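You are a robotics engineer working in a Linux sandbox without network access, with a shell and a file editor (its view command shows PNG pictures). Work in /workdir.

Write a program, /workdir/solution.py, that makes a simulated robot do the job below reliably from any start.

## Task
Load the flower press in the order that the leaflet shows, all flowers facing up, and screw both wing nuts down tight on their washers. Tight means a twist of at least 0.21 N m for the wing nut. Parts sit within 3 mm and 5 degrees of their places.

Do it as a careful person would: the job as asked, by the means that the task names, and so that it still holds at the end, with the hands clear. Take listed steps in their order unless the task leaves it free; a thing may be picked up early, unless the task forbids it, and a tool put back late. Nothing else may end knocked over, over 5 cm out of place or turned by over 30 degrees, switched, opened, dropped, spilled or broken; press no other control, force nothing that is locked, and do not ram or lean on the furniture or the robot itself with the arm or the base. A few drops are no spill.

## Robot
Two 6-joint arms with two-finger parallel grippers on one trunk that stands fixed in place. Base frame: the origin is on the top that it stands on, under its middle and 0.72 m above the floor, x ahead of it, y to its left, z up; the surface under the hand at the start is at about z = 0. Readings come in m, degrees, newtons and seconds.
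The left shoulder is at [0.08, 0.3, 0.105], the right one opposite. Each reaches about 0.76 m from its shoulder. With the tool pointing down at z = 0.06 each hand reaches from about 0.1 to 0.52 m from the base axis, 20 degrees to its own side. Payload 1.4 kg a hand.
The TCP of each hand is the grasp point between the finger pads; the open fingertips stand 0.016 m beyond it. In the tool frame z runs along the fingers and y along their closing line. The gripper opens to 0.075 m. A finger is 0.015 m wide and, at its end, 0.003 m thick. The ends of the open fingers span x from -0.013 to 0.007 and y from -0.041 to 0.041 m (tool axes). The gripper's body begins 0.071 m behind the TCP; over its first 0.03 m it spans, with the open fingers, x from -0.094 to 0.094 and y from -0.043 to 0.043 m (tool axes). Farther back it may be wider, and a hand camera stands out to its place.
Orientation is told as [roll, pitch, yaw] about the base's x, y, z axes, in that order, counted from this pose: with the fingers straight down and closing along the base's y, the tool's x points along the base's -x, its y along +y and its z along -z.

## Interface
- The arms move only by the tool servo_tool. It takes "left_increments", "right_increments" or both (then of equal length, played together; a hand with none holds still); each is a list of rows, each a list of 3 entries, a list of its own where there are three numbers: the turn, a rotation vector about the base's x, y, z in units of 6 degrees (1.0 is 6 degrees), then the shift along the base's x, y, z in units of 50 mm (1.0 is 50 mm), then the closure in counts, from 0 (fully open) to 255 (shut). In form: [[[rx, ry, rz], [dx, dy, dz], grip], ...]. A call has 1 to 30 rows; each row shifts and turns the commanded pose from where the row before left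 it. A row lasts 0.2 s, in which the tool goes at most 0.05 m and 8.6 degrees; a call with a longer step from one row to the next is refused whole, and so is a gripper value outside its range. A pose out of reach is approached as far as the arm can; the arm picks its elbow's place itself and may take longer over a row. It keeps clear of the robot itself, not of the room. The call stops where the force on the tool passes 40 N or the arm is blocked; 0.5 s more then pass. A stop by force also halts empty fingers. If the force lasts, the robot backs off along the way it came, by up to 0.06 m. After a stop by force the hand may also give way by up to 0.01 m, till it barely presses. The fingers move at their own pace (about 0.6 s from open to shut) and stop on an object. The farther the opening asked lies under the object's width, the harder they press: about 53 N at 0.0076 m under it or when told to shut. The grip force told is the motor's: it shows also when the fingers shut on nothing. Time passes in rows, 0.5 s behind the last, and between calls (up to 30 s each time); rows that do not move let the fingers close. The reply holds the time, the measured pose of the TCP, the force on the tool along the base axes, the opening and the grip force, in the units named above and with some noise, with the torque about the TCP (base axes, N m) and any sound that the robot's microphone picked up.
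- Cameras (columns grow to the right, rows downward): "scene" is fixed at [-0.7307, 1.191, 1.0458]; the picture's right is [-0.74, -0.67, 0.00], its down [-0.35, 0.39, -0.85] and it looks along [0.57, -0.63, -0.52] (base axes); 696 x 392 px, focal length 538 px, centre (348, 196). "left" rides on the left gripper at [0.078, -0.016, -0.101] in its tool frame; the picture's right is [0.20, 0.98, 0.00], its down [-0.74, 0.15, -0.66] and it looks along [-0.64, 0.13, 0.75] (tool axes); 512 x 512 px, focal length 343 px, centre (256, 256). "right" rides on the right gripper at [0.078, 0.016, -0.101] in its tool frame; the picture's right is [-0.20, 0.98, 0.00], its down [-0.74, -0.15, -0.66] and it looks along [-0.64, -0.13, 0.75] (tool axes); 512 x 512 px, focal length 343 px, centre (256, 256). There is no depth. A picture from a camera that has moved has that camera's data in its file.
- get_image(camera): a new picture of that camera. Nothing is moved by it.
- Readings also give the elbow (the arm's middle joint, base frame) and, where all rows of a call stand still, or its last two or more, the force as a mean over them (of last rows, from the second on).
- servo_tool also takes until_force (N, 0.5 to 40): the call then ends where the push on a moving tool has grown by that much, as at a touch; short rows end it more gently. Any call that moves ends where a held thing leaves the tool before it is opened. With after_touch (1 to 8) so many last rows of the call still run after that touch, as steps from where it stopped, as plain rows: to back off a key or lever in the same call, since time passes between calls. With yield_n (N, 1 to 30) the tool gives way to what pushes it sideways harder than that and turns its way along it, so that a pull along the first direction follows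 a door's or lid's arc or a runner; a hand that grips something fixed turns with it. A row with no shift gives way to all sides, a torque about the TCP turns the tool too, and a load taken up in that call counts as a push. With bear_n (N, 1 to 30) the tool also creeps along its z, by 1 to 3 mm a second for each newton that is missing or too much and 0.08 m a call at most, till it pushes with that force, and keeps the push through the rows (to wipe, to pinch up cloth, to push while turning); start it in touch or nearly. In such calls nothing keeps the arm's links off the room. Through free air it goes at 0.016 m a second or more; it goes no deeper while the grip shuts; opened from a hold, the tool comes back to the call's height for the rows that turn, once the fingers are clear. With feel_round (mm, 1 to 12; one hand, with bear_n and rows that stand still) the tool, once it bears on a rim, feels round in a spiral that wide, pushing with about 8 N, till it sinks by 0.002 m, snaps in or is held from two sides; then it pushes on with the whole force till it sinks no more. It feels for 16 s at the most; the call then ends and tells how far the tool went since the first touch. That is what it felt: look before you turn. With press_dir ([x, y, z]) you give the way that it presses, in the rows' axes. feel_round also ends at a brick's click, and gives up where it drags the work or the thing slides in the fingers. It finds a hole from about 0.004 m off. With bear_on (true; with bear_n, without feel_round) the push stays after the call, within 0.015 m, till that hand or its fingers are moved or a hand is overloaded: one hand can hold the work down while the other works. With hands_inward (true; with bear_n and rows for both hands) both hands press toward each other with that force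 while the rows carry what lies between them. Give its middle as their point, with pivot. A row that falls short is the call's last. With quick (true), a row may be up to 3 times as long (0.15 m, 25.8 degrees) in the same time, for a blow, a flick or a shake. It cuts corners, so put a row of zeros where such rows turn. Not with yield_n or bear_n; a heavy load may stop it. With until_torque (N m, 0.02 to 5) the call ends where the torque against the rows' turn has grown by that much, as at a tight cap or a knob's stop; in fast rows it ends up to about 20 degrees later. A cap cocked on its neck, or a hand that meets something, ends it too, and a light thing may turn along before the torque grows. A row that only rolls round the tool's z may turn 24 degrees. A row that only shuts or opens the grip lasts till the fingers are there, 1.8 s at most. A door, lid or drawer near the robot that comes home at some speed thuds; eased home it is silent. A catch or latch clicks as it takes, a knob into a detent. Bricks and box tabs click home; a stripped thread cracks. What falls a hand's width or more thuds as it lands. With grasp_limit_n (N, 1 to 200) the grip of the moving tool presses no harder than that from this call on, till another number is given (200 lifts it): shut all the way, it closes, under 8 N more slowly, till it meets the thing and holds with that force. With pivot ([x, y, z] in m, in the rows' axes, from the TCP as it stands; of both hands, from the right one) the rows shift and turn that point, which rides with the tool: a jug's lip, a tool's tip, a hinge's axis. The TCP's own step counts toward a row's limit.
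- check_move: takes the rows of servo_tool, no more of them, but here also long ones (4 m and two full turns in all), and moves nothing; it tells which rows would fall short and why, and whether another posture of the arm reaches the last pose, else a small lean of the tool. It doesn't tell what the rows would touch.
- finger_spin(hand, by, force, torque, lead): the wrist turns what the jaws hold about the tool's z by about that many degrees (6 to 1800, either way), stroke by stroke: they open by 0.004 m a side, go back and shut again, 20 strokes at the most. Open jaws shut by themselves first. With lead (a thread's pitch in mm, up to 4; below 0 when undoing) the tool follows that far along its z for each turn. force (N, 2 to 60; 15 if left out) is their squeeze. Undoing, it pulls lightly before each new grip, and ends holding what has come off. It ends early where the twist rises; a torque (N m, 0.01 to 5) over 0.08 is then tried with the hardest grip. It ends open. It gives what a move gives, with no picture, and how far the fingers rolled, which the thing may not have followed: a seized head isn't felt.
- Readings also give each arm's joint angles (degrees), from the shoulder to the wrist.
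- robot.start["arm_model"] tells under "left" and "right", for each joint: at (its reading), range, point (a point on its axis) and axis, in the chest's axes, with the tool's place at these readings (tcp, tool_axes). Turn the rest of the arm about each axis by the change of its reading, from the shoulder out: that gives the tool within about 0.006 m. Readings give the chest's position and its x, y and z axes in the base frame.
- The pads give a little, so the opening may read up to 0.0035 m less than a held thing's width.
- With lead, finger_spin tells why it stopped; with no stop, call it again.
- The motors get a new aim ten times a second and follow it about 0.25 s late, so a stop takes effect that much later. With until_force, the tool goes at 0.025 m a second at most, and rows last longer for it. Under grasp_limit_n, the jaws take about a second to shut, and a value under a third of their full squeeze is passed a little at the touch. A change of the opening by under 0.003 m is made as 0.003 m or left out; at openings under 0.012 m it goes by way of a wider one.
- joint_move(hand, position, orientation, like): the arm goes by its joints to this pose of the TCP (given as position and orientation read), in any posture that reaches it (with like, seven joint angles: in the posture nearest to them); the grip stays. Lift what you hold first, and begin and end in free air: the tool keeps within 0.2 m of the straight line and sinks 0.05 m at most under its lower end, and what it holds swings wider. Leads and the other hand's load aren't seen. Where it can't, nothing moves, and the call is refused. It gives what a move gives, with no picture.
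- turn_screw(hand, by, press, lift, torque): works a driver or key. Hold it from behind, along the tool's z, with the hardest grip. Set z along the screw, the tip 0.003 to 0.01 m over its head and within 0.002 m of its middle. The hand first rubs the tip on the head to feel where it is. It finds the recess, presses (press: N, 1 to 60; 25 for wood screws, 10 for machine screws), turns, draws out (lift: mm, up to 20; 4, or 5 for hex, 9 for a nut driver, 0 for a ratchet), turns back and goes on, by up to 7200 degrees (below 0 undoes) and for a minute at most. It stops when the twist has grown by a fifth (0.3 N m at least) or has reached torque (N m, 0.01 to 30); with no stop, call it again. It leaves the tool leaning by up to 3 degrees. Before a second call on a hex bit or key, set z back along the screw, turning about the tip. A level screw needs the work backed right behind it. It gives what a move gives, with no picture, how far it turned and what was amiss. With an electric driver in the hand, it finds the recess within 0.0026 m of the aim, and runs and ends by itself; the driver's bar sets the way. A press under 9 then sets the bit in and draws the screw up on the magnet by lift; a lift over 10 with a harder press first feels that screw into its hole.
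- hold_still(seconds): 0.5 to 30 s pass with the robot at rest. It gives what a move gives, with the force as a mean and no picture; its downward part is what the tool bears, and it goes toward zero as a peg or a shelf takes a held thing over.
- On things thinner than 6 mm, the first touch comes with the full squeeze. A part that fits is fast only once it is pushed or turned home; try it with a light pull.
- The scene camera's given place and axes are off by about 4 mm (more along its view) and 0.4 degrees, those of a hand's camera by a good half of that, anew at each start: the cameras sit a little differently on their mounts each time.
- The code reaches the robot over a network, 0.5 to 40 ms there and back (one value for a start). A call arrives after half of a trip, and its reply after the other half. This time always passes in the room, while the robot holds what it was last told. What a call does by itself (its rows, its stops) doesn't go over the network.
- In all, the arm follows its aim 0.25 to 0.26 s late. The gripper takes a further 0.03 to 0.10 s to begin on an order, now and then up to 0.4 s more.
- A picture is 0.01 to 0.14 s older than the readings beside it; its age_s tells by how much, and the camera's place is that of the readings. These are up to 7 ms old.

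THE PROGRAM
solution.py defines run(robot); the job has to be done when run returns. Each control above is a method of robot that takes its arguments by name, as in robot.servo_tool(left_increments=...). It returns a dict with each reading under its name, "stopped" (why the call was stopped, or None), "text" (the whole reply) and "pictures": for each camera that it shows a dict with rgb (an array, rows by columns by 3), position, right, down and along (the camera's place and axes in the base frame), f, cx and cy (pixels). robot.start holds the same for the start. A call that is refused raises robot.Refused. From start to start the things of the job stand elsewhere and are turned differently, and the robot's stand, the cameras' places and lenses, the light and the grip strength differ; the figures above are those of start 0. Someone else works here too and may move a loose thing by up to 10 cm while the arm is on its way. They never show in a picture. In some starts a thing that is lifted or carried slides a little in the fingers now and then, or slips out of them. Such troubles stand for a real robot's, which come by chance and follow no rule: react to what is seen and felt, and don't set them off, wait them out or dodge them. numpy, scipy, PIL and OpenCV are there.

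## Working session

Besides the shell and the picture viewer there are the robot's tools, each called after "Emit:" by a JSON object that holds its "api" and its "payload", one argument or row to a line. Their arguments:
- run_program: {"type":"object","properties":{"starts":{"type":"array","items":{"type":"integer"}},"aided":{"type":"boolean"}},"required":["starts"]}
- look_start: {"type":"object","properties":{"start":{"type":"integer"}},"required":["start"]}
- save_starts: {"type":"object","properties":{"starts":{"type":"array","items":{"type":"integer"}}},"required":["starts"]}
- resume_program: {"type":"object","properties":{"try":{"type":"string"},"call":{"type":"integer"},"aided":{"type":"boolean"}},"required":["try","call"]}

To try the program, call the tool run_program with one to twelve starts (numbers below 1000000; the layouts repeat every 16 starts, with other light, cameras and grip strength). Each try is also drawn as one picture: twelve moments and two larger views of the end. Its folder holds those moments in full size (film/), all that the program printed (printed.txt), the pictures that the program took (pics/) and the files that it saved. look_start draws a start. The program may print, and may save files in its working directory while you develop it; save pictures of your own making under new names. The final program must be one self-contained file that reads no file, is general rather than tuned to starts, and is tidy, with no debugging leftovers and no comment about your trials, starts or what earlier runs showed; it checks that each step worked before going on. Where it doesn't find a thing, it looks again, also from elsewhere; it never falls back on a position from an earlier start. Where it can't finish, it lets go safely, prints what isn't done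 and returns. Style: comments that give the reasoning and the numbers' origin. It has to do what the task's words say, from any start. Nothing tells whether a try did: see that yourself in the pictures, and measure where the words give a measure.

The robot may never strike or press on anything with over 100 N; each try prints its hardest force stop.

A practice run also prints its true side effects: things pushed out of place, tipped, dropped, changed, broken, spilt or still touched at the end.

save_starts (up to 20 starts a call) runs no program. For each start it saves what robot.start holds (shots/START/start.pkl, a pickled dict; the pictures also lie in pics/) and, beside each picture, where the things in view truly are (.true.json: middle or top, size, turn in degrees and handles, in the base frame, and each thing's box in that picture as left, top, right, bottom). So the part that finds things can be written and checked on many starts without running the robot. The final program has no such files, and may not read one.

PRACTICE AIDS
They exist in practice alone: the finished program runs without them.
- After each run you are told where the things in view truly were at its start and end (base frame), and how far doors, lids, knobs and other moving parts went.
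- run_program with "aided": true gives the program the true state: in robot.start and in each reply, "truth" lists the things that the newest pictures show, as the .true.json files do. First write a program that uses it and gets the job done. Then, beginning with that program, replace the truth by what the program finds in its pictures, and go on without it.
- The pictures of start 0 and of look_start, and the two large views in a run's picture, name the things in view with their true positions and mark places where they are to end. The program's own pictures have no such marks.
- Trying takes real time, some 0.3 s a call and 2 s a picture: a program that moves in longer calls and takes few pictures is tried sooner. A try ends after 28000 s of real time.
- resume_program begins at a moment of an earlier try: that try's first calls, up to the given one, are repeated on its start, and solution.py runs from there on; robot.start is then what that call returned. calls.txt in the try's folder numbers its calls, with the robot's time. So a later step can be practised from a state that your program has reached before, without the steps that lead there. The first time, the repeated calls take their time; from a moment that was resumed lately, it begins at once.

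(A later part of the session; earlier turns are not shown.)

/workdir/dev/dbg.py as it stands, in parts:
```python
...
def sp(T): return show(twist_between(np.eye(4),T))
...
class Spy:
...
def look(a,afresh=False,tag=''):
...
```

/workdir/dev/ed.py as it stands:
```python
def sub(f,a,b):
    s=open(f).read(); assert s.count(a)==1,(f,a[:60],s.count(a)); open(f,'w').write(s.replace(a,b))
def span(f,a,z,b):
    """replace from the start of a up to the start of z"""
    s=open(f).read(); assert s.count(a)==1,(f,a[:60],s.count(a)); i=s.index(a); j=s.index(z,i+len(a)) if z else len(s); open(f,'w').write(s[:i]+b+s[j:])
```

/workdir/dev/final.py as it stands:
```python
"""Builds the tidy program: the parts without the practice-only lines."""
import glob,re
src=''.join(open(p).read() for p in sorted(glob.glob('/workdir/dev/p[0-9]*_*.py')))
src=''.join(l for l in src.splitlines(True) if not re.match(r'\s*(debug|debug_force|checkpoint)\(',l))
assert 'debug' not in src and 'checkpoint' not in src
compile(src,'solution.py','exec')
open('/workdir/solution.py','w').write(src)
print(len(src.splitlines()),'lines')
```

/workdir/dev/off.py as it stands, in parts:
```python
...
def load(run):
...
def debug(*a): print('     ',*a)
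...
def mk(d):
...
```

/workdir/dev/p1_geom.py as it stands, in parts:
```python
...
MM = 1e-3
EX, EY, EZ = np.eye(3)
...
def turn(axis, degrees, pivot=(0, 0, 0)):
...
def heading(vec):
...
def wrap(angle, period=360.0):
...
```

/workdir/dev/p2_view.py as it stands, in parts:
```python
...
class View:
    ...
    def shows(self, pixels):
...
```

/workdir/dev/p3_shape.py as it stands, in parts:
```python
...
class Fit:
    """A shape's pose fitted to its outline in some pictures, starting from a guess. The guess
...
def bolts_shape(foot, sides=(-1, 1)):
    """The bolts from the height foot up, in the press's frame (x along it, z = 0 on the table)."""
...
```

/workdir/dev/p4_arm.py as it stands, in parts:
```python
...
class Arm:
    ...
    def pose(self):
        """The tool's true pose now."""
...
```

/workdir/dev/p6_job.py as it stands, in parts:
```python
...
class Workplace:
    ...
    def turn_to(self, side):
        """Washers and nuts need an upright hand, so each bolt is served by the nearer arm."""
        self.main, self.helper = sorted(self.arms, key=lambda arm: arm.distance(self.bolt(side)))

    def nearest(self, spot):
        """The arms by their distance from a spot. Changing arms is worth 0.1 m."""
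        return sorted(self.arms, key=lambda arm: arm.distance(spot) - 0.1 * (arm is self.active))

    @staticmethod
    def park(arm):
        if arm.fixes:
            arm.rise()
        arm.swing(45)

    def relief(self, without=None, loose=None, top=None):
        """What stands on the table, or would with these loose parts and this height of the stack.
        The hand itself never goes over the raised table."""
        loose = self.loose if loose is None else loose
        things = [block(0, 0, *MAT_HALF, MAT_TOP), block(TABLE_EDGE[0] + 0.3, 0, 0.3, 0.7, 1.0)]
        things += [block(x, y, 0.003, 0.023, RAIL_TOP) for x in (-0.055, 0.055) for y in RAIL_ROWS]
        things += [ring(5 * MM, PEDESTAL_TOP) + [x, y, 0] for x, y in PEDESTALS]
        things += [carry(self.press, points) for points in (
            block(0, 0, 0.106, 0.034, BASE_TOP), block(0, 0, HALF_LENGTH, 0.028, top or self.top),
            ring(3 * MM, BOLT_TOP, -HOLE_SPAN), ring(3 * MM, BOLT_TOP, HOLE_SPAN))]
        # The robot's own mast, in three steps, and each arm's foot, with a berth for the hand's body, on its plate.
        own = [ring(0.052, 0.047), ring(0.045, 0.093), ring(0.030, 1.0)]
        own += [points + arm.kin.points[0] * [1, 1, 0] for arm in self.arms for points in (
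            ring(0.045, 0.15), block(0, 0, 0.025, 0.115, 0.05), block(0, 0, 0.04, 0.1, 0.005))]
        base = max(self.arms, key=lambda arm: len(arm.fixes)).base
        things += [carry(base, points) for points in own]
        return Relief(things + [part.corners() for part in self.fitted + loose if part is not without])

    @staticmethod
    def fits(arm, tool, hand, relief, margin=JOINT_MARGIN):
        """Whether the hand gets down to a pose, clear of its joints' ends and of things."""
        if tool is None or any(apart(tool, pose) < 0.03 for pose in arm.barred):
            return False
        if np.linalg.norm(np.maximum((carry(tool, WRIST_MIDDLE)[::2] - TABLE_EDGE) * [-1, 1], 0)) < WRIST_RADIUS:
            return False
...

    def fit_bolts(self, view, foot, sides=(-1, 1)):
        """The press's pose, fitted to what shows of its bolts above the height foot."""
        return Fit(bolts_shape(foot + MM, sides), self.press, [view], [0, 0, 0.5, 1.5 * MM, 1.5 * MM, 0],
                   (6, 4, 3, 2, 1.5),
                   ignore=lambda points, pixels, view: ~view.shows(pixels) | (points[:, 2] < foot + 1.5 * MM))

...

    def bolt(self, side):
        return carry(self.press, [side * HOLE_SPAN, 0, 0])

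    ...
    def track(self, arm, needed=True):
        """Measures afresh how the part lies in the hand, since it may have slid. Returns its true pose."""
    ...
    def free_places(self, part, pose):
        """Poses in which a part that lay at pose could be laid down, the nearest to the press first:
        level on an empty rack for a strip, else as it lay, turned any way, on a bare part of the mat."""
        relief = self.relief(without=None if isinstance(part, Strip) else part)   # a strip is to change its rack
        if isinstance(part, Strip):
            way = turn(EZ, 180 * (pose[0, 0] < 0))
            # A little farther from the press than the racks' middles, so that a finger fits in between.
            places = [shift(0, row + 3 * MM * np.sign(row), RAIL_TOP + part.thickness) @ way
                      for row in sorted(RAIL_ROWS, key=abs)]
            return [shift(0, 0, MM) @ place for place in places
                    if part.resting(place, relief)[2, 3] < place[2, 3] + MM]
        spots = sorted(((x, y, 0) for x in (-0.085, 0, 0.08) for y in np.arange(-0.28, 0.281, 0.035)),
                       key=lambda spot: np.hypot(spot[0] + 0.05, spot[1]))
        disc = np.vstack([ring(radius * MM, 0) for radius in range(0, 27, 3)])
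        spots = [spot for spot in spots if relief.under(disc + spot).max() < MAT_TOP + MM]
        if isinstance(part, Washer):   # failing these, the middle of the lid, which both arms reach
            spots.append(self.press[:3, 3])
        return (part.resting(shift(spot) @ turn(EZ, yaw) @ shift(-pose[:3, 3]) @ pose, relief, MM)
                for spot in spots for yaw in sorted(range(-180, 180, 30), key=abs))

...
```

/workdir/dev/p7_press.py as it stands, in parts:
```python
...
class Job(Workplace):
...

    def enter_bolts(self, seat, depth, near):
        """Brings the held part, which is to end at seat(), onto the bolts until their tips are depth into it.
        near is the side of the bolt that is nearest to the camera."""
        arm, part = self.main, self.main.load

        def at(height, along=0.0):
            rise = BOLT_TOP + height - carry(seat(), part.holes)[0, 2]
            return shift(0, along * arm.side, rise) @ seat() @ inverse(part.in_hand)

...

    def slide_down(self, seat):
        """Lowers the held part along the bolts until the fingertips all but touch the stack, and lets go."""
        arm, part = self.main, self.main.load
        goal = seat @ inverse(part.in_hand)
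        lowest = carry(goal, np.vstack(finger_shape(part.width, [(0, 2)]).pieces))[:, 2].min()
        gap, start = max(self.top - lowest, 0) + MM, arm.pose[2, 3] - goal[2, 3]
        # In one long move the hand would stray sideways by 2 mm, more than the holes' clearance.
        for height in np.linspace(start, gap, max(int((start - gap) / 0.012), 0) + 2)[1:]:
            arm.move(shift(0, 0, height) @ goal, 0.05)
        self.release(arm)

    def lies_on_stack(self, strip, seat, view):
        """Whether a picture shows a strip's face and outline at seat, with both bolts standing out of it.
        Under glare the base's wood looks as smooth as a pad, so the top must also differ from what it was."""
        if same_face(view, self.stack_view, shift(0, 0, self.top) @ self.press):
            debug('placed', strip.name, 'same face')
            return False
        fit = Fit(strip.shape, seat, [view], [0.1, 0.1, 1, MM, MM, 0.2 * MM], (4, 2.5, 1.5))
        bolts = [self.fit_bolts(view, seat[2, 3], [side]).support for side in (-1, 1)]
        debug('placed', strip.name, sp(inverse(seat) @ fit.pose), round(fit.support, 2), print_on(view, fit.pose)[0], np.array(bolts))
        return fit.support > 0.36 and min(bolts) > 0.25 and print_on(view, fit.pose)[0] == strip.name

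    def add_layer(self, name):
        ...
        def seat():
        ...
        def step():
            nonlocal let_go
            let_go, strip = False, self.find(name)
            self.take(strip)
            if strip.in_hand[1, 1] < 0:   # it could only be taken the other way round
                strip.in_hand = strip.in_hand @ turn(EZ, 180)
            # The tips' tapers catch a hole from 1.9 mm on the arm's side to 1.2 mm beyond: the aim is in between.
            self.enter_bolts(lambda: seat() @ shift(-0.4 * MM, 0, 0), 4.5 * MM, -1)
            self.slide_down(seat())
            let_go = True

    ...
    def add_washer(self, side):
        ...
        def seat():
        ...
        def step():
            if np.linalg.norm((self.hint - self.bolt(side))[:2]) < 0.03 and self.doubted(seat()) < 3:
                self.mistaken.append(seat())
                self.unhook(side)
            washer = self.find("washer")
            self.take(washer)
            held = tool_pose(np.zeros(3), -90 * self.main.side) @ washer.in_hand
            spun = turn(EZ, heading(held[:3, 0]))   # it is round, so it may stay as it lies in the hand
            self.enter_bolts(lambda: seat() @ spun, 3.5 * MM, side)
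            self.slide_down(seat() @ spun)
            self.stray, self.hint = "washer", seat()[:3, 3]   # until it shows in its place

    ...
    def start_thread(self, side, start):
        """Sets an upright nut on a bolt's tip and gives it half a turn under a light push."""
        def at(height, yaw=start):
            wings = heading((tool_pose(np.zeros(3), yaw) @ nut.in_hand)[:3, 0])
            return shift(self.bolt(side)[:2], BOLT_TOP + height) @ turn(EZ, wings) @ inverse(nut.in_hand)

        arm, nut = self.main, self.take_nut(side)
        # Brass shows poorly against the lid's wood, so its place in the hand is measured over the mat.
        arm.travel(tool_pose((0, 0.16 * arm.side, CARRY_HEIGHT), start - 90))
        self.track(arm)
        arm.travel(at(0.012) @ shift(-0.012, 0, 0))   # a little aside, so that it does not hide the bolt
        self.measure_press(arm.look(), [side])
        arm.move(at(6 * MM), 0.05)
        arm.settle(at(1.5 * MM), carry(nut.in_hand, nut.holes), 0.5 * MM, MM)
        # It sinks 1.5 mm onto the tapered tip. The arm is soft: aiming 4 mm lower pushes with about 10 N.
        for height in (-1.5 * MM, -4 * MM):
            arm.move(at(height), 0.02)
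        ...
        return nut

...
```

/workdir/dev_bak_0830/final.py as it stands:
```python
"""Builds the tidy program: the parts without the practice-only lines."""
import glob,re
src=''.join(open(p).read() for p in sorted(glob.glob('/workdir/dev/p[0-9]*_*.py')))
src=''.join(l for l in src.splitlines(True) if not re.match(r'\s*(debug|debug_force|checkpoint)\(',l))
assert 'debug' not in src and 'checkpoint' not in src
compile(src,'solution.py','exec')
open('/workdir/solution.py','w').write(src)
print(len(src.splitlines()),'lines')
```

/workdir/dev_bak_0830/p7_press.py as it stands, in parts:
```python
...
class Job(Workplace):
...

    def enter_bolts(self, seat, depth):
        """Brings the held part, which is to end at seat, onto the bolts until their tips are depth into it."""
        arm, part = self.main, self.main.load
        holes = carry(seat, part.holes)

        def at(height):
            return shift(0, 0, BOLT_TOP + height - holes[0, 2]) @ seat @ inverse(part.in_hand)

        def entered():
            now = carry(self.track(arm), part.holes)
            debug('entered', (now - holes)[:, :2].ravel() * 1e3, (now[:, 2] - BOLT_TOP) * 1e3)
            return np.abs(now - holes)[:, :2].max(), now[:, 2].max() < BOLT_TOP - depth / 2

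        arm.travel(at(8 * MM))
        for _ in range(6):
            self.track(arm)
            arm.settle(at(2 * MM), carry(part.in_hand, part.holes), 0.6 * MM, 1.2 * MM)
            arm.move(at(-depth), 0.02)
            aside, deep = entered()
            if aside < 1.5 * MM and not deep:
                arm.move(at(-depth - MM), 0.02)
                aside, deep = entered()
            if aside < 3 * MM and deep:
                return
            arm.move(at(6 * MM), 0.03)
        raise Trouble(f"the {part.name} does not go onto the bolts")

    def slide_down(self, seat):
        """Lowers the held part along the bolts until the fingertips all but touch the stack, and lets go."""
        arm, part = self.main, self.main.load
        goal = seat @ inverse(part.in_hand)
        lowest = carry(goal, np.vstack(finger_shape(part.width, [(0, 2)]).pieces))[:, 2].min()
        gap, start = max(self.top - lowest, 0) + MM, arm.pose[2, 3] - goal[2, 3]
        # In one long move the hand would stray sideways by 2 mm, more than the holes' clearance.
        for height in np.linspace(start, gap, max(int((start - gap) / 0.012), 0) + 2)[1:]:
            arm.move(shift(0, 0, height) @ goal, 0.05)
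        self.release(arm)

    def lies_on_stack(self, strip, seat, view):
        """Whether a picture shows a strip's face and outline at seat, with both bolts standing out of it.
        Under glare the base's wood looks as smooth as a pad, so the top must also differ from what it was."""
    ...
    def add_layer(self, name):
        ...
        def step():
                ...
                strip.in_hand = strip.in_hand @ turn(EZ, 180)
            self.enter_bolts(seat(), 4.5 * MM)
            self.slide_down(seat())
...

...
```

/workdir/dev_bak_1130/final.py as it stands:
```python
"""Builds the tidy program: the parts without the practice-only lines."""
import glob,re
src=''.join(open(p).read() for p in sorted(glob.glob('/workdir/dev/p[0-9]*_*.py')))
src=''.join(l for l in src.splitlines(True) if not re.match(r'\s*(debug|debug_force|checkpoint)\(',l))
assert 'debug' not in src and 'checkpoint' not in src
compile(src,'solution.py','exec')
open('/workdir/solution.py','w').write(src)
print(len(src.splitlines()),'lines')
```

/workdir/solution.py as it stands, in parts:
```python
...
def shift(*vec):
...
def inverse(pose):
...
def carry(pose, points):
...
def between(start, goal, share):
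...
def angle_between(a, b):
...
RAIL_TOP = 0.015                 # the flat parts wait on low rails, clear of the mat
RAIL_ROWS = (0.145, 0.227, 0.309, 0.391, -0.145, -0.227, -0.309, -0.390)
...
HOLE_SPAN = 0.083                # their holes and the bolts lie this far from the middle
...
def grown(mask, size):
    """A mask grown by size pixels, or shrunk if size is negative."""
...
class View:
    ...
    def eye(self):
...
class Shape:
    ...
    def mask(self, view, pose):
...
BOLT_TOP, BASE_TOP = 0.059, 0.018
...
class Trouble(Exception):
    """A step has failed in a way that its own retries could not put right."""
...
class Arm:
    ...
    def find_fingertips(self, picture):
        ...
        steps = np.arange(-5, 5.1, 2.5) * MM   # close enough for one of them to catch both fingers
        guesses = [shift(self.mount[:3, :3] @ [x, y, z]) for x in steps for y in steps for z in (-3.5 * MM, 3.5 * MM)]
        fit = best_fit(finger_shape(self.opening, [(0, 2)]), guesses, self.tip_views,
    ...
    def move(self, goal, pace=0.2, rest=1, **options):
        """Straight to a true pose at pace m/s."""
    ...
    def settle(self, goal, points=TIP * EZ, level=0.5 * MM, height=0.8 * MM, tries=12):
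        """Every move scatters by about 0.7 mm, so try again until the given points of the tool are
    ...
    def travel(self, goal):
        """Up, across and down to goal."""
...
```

View /tmp/s.png

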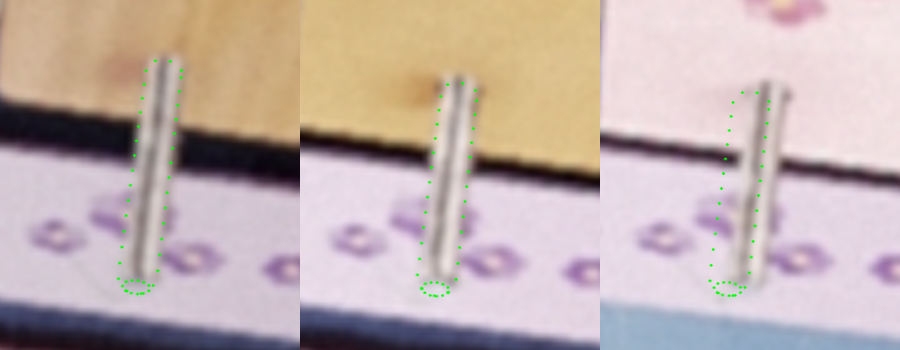

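```bash
cd /workdir/dev; cat > t53.py <<'E'
exec(open('off.py').read())
import re,glob
from multiprocessing import Pool
def fb(press,view,foot,sides,spread,reaches):
    return Fit(bolts_shape(foot+MM,sides),press,[view],spread,reaches,ignore=lambda points,pixels,view:~view.shows(pixels)|(points[:,2]<foot+1.5*MM))
def old(P,v,top,nom):
    return fb(P,v,top,(-1,1),[0,0,.5,1.5*MM,1.5*MM,0],(6,4,3,2,1.5))
def new(P,v,top,nom,pull=.5,reaches=(2,2,1.5)):
    yaw=wrap(heading(P[:3,0])-nom)
    f=fb(P@turn(EZ,-pull*yaw),v,top,(-1,),[0,0,0,1.5*MM,1.5*MM,0],(6,4,3,2))
    return fb(f.pose,v,top,(-1,1),[0,0,.5,1.5*MM,1.5*MM,0],reaches)
M={'old':old,'new':new,'new3':lambda *a:new(*a,reaches=(3,2,1.5)),'new15':lambda *a:new(*a,reaches=(1.5,1.5))}
def one(p):
    t=open(p).read()
    if 'restored' in t: return
    a=t.split('checkpoint lid')[0].split('\n'); top=.018; items=[]
    for i,l in enumerate(a):
        m=re.match(r'\[(\d+) #\d+\] press \[([^\]]*)\]',l)
        if not m: continue
        if i+1<len(a) and 'DONE laying' in a[i+1]: top+=.004 if 'pad' in a[i+1] else .01 if 'lid' in a[i+1] else .002
        items.append((int(m[1]),top,[float(x) for x in m[2].split()]))
    if len(items)<4: return
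    log=load(p.split('/')[3]); items=[x for x in items if log[x[0]]['tag']=='press_view']
    nom=90*np.sign(items[0][2][2]); out={}
    vs=[mk(log[k]) for k,_,_ in items]
    for name,fn in M.items():
        P=turn(EZ,nom); r=[]
        for v,(k,top,_) in zip(vs,items):
            f=fn(P,v,top,nom)
            if f.support>.4: P=f.pose
            r.append([wrap(heading(f.pose[:3,0])-nom),f.support])
        out[name]=np.array(r)
    return p.split('/')[3],out
ps=[p for p in sorted(glob.glob('/workdir/runs/0[3-6]*/debug.txt')) if '054' not in p]
with Pool(4) as pool: R=[r for r in pool.map(one,ps) if r]
print(len(R))
for name in M:
    y=np.concatenate([o[name][:,0] for _,o in R]); d=np.concatenate([np.diff(o[name][:,0]) for _,o in R]); s=np.concatenate([o[name][:,1] for _,o in R])
    print(name,len(y),'yaw',np.percentile(y,[0,1,5,95,99,100]),'step',np.percentile(np.abs(d),[50,95,99,100]),'sup',np.percentile(s,[1,10,50]))
for n,o in R:
    if np.abs(o['old'][:,0]-o['new'][:,0]).max()>.2: print(n,*[np.round(o[k][:,0],1) for k in('old','new')])
E
timeout 550 python3 t53.py
```

```text
52
old 438 yaw [-0.97 -0.22 -0.13  0.36  0.45  0.54] step [0.07 0.34 0.52 0.77] sup [0.39 0.44 0.55]
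new 438 yaw [-0.31 -0.22 -0.15  0.17  0.27  0.37] step [0.05 0.21 0.29 0.48] sup [0.31 0.45 0.55]
new3 438 yaw [-0.28 -0.22 -0.16  0.18  0.29  0.36] step [0.05 0.21 0.27 0.42] sup [0.32 0.45 0.55]
new15 438 yaw [-0.27 -0.21 -0.14  0.14  0.22  0.3 ] step [0.05 0.18 0.24 0.27] sup [0.3  0.45 0.55]
031_start116 [-0.   0.   0.   0.1  0.   0.5  0.1 -0.2 -0.1] [ 0.   0.   0.   0.1  0.   0.1  0.  -0.2 -0.1]
032_start120 [ 0.4 -0.   0.1  0.1  0.1  0.   0.1  0.  -0.1] [-0.  -0.   0.  -0.   0.1  0.   0.   0.1 -0.1]
033_start121 [ 0.   0.  -0.   0.5] [ 0.   0.1 -0.  -0. ]
033_start125 [0.  0.1 0.  0.1 0.  0.4 0.1 0.2 0.1] [0.  0.1 0.  0.1 0.  0.  0.  0.2 0.1]
036_start140 [-0.  -0.  -0.1  0.3  0.1  0.3  0.1  0.   0. ] [-0.   0.  -0.1  0.   0.   0.1  0.1  0.   0. ]
036_start146 [ 0.1  0.   0.   0.   0.1  0.5  0.2 -0.  -0. ] [ 0.1  0.   0.   0.   0.   0.   0.2 -0.   0. ]
036_start150 [-0.  -0.   0.4  0.2  0.   0.1  0.1  0.1  0.1] [-0.  -0.  -0.   0.   0.   0.1  0.1  0.1  0.1]
041_start162 [-0.  -0.   0.1  0.2  0.3  0.4  0.2  0.2  0.2] [-0.  -0.1  0.   0.1  0.1  0.2  0.1  0.2  0.2]
041_start163 [-0.  -0.   0.4  0.5  0.2  0.  -0.  -0.  -0.2] [-0.1  0.  -0.1 -0.1 -0.1 -0.  -0.  -0.  -0.2]
041_start168 [ 0.  -0.   0.3  0.5  0.4  0.1  0.  -0.  -0. ] [ 0.  -0.1 -0.1 -0.   0.1  0.1  0.  -0.  -0. ]
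041_start174 [-0.1 -0.2 -0.3  0.4  0.1  0.1  0.1  0.1  0.2] [-0.1 -0.2 -0.3 -0.   0.   0.1  0.1  0.1 -0. ]
046_start183 [ 0.1  0.1 -0.   0.1 -0.   0.1  0.1  0.1  0.2] [ 0.1  0.1 -0.  -0.2 -0.   0.1  0.1  0.1  0.2]
046_start185 [ 0.1  0.   0.1  0.4 -0.1 -0.   0.2  0.2  0.3] [ 0.1  0.   0.1  0.  -0.1 -0.   0.2  0.2  0.3]
046_start186 [ 0.  -0.1  0.1  0.4  0.2  0.4  0.4  0.3  0.2] [-0.  -0.1  0.   0.   0.2 -0.   0.3  0.3  0.2]
053_start215 [ 0.   0.4  0.4  0.4  0.1  0.1 -0.   0.1 -0. ] [ 0.   0.  -0.1  0.1 -0.   0.  -0.1  0.1 -0. ]
053_start218 [-0.2 -0.3  0.3  0.4  0.3] [-0.2 -0.2 -0.1 -0.3  0.2]
058_start215 [0.  0.1 0.1 0.1 0.1 0.1 0.4 0.2 0.2] [ 0.  -0.1 -0.1  0.1 -0.   0.  -0.1  0.  -0.3]
060_start215 [-0.   0.5  0.4  0.3 -0.1  0.   0.1 -0.  -0. ] [-0.   0.  -0.1  0.1 -0.1  0.   0.1 -0.   0. ]
060_start218 [ 0.4 -0.1 -0.1 -0.2 -1. ] [-0.2 -0.2 -0.1 -0.2 -0.1]
```

```bash
cd /workdir/dev; cat > e.py <<'E'
from ed import *
f='p6_job.py'
span(f,'    def fit_bolts(','    def bolt(self, side)','''    @staticmethod
    def fit_bolts(view, guess, foot, sides, reaches=(6, 4, 3, 2, 1.5)):
        """The press's pose, fitted to what shows of its bolts above the height foot. It takes both to tell its yaw."""
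        spread = [0, 0, 0.5 * (len(sides) - 1), 1.5 * MM, 1.5 * MM, 0]
        return Fit(bolts_shape(foot + MM, sides), guess, [view], spread, reaches,
                   ignore=lambda points, pixels, view: ~view.shows(pixels) | (points[:, 2] < foot + 1.5 * MM))

    def measure_press(self, view, only=None):
        """The base has a millimetre or two of play in its cradle, so the bolts, or only the one on a side,
        are measured again and again. The far bolt is 8 pixels wide, and a glint on it could pass for its edge.
        So it is sought close to where the near one puts it, with the yaw halfway back to the cradle's."""
        foot = self.top + 2 * MM * bool(self.fitted)
        if only:
            fit = self.fit_bolts(view, self.press, foot, [only])
        else:
            near = min((-1, 1), key=lambda side: np.linalg.norm(self.bolt(side) - view.eye))
            guess = self.press @ turn(EZ, -wrap(heading(self.press[:3, 0]) - 90, 180) / 2)
            fit = self.fit_bolts(view, self.fit_bolts(view, guess, foot, [near]).pose, foot, (-1, 1), (2, 1.5, 1.5))
        debug('press', sp(fit.pose), round(fit.support, 2), [(carry(fit.pose, [s * HOLE_SPAN, 0, 0]) - self.bolt(s))[:2] * 1e3 for s in (-1, 1)])
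        if fit.support > 0.4:
            self.press = fit.pose

''')
span(f,'''            way = turn(EZ, 180 * (pose[0, 0] < 0))''','''            return [shift(0, 0, MM) @ place''','''            ways = sorted((np.eye(4), turn(EZ, 180)), key=lambda way: angle_between(way[:3, 0], pose[:3, 0]))
            # A little farther from the press than the racks' middles, so that a finger fits in between.
            places = [shift(0, row + 3 * MM * np.sign(row), RAIL_TOP + part.thickness) @ way
                      for way in ways for row in sorted(RAIL_ROWS, key=abs)]
''')
f='p7_press.py'
span(f,'    def enter_bolts(','    def slide_down','''    def enter_bolts(self, seat, depth):
        """Brings the held part, which is to end at seat(), onto the bolts until their tips are depth into it."""
        arm, part = self.main, self.main.load

        def at(height, off=np.eye(4)):
            rise = BOLT_TOP + height - carry(seat(), part.holes)[0, 2]
            return shift(0, 0, rise) @ off @ seat() @ inverse(part.in_hand)

        def entered():
            """How far the holes are beside the bolts, and how far each is below the tips, the near one first."""
            now = carry(self.track(arm), part.holes)
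            debug('entered', (now - carry(seat(), part.holes))[:, :2].ravel() * 1e3, (now[:, 2] - BOLT_TOP) * 1e3)
            return np.abs(now - carry(seat(), part.holes))[:, :2].max(), BOLT_TOP - now[:, 2]

        arm.travel(at(12 * MM))   # a strip that has tipped in the fingers hangs up to 9 mm lower
        askew = False
        for step in (0, 0, 1, -1, 1, -1):
            # The pictures tell least well the place along the press, and the far bolt's across it. So the later
            # tries go a millimetre along, or, if only the far hole was blocked, half a degree about the near one.
            off = turn(EZ, 0.5 * step, self.bolt(-1)) if askew else shift(0, step * MM * arm.side, 0)
            self.track(arm)
            arm.settle(at(2 * MM, off), carry(part.in_hand, part.holes), 0.6 * MM, 1.2 * MM)
            arm.move(at(-depth, off), 0.02)
            aside, below = entered()
            # Caught on a tip's taper, it needs a little more push. On a tip's flat it would only slide in the hand.
            if aside < (1.5 + abs(step)) * MM and -0.3 * MM < below.min() < depth / 2:
                arm.move(at(-depth - MM, off), 0.02)
                aside, below = entered()
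            if aside < 3 * MM and below.min() > depth / 2:
                return
            askew = below[0] > depth / 2 > below[-1]
            # The base may have shifted in its cradle, so the part is held aside for a new look at the bolts.
            arm.move(at(10 * MM), 0.03)
            arm.move(shift(-part.width / 2 - 0.018, 0, 0) @ at(10 * MM), 0.1)
            view = arm.look()
            view.clear &= ~grown(part.shape.mask(view, view.tool @ part.in_hand), 4)
            self.measure_press(view)
            arm.move(at(8 * MM), 0.1)
        raise Trouble(f"the {part.name} does not go onto the bolts")

''')
sub(f,'4.5 * MM, -1)','4.5 * MM)')
sub(f,'3.5 * MM, side)','3.5 * MM)')
sub(f,'self.fit_bolts(view, seat[2, 3], [side])','self.fit_bolts(view, self.press, seat[2, 3], [side])')
sub(f,'self.measure_press(arm.look(), [side])','self.measure_press(arm.look(), side)')
E
PYTHONPATH=. python3 e.py; grep -n "fit_bolts\|measure_press" p*.py | cut -c1-140; python3 final.py; python3 lint.py; awk 'length>120' ../solution.py
cat > e25.py <<'E'
REAL_ENTER=Job.enter_bolts; COUNT=[0]
def enter(job,seat,depth):
    COUNT[0]+=1; n=COUNT[0]
    if n in (1,4): raise Trouble('injected: does not go on') if job.main.travel(shift(0,0,.055)@seat()@inverse(job.main.load.in_hand)) is None else None
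    if n in (2,5):
        way=1 if n==2 else -1
        return REAL_ENTER(job,lambda: turn(EZ,.75*way,job.bolt(-1))@seat(),depth)
    return REAL_ENTER(job,seat,depth)
Job.enter_bolts=enter
REAL_RUN=run
def run(robot): REAL_RUN(Spy(robot))
E
python3 build.py dbg.py e25.py
```

```text
p6_job.py:213:    def fit_bolts(view, guess, foot, sides, reaches=(6, 4, 3, 2, 1.5)):
p6_job.py:219:    def measure_press(self, view, only=None):
p6_job.py:225:            fit = self.fit_bolts(view, self.press, foot, [only])
p6_job.py:229:            fit = self.fit_bolts(view, self.fit_bolts(view, guess, foot, [near]).pose, foot, (-1, 1), (2, 1.5, 1.5))
p7_press.py:43:        self.measure_press(view)
p7_press.py:99:            self.measure_press(view)
p7_press.py:121:        bolts = [self.fit_bolts(view, self.press, seat[2, 3], [side]).support for side in (-1, 1)]
p7_press.py:145:                self.measure_press(self.press_view())
p7_press.py:151:                    self.measure_press(view)
p7_press.py:198:            self.measure_press(view)
p7_press.py:383:        self.measure_press(arm.look(), side)
2495 lines
unused def run
unused local step let_go
```

Emit:
{"api": "run_program", "payload": {
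  "starts": [218]
}}

```text
start 218: the program ran to its end; ended at 1495 s after 1049 calls; force stops 0; side effects: none; picture: runs/061_start218/film.png
truly, at the start (base frame, m): corrugated card pad middle [0.275, 0.195, 0.017], turned 0.0 degrees; flower blotter middle [0.275, -0.177, 0.016], turned 0.0 degrees; corrugated card pad middle [0.275, 0.277, 0.017], turned 0.0 degrees; flower blotter middle [0.275, -0.259, 0.016], turned 0.0 degrees; corrugated card pad middle [0.275, 0.359, 0.017], turned 0.0 degrees; flower blotter middle [0.275, -0.095, 0.016], turned 0.0 degrees; corrugated card pad middle [0.275, 0.441, 0.017], turned 0.0 degrees; flower press lid middle [0.275, -0.34, 0.02], turned 0.0 degrees; flower press base middle [0.275, 0.05, 0.033], turned -90.0 degrees; project board middle [0.275, 0.05, 0.008], turned -90.0 degrees; leaflet middle [0.534, -0.014, 0.273], turned -94.0 degrees; filled resin mould middle [0.7, 0.33, 0.146], turned 90.0 degrees; yellow t-shirt middle [0.14, 0.64, 0.032], its own corners (two of the hem, then the upper outer ends) [[0.144, 0.561, 0.001], [0.141, 0.633, 0.001], [0.244, 0.679, 0.001], [0.065, 0.579, 0.001]], the middle of its top edge [0.165, 0.734, 0.002], 21% lying open; dish of teal paint middle [0.71, 0.44, 0.148], turned 90.0 degrees
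truly, at the end (base frame, m): corrugated card pad middle [0.274, 0.05, 0.02], turned -90.0 degrees; flower blotter middle [0.274, 0.05, 0.023], turned -90.0 degrees; corrugated card pad middle [0.276, 0.049, 0.026], turned -90.0 degrees; flower blotter middle [0.275, 0.049, 0.029], turned -90.0 degrees; corrugated card pad middle [0.275, 0.05, 0.032], turned -91.0 degrees; flower blotter middle [0.275, 0.049, 0.035], turned -91.0 degrees; corrugated card pad middle [0.275, 0.05, 0.038], turned -91.0 degrees; flower press lid middle [0.276, 0.049, 0.045], turned -91.0 degrees; washer middle [0.276, 0.132, 0.051], turned -91.0 degrees; wing nut middle [0.276, 0.133, 0.06], turned 138.0 degrees; yellow t-shirt middle [0.14, 0.64, 0.032], its own corners (two of the hem, then the upper outer ends) [[0.144, 0.561, 0.001], [0.141, 0.633, 0.001], [0.244, 0.679, 0.001], [0.065, 0.579, 0.001]], the middle of its top edge [0.165, 0.734, 0.002], 21% lying open; leaflet middle [0.037, -0.403, -0.187], turned -90.0 degrees; flower press base middle [0.275, 0.05, 0.033], turned -90.0 degrees; project board middle [0.275, 0.05, 0.008], turned -90.0 degrees
Trying again: injected: does not go on.
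Trying again: the pad has slipped out of the left hand.
Trying again: injected: does not go on.
Trying again: the purple blotter has slipped out of the left hand.
The press is loaded as the leaflet shows, and both wing nuts are tight.
```

```bash
cd /workdir/dev; sed -e 's/array//g' -e 's/  */ /g' ../runs/061_start218/debug.txt | grep -E 'entered|RECOVER|DONE' | cut -c1-90 | head -48
```

```text
[25 #88] RECOVER injected: does not go on
[25 #93] RECOVER the pad has slipped out of the left hand
[32 #117] entered [ 0.23 -0.82 0.12 -0.8 ] [0.32 0.7 ]
[35 #125] entered [ 0.35 -1.1 0.06 -0.85] [-7.42 0.79]
[38 #133] entered [ 0.49 -0.21 2.61 0.06] [-6.58 0.64]
[41 #143] entered [-0.57 0.13 -1.33 0.21] [-2.88 -3.11]
[42 #150] DONE laying the pad 190.8
[47 #170] entered [-0.18 0.16 -0.59 0.16] [-5.2 -5. ]
[48 #177] DONE laying the pink blotter 220.2
[51 #187] RECOVER injected: does not go on
[58 #215] entered [ 0.3 -0.38 1.11 -0.34] [-4.59 -1.61]
[59 #217] entered [0.24 0.41 0.36 0.45] [-5.34 -5.21]
[60 #224] DONE laying the pad 273.2
[69 #263] entered [-0.22 0.36 -0.54 0.37] [-5.11 -4.06]
[70 #269] DONE laying the yellow blotter 327.1
[75 #287] entered [ 1.74 -0.92 1.79 -0.9 ] [0.1 0.59]
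[78 #296] entered [ 0.71 -0.4 0.39 -0.37] [-3.99 -3.85]
[79 #302] DONE laying the pad 361.1
[82 #312] RECOVER the purple blotter has slipped out of the left hand
[89 #338] entered [-0.46 -0.51 -0.23 -0.49] [-4.23 -4.57]
[90 #344] DONE laying the purple blotter 417.6
[95 #360] entered [ 0.62 -0.66 1.09 -0.63] [-2.9 -3.16]
[96 #366] DONE laying the pad 440.4
[105 #404] entered [ 0.03 0.11 -0.53 0.13] [-3.68 -3.44]
[106 #410] DONE laying the lid 492.3
[112 #430] entered [-0.06 -0.37] [-3.08]
[113 #435] DONE putting a washer on 514.5
[119 #459] entered [ 0.39 -0.09] [-3.95]
[120 #464] DONE putting a washer on 547.1
[163 #718] DONE screwing a wing nut on 975.2
[211 #998] DONE screwing a wing nut on 1417.5
[213 #1018] DONE tightening a wing nut again 1447.6
[215 #1045] DONE tightening a wing nut again 1489.3
```

```bash
cd /workdir/dev; python3 final.py; python3 lint.py; awk 'length>120' ../solution.py; cp ../solution.py ../final_v4.py; rm -rf /workdir/dev_bak_1330; cp -r /workdir/dev /workdir/dev_bak_1330; grep -nE "debug|checkpoint|open\(|pickle|truth" ../solution.py; md5sum ../solution.py
```

```text
2495 lines
unused def run
unused local step let_go
bde9772226418d0ab1a490a5bd9f4287  ../solution.py
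```

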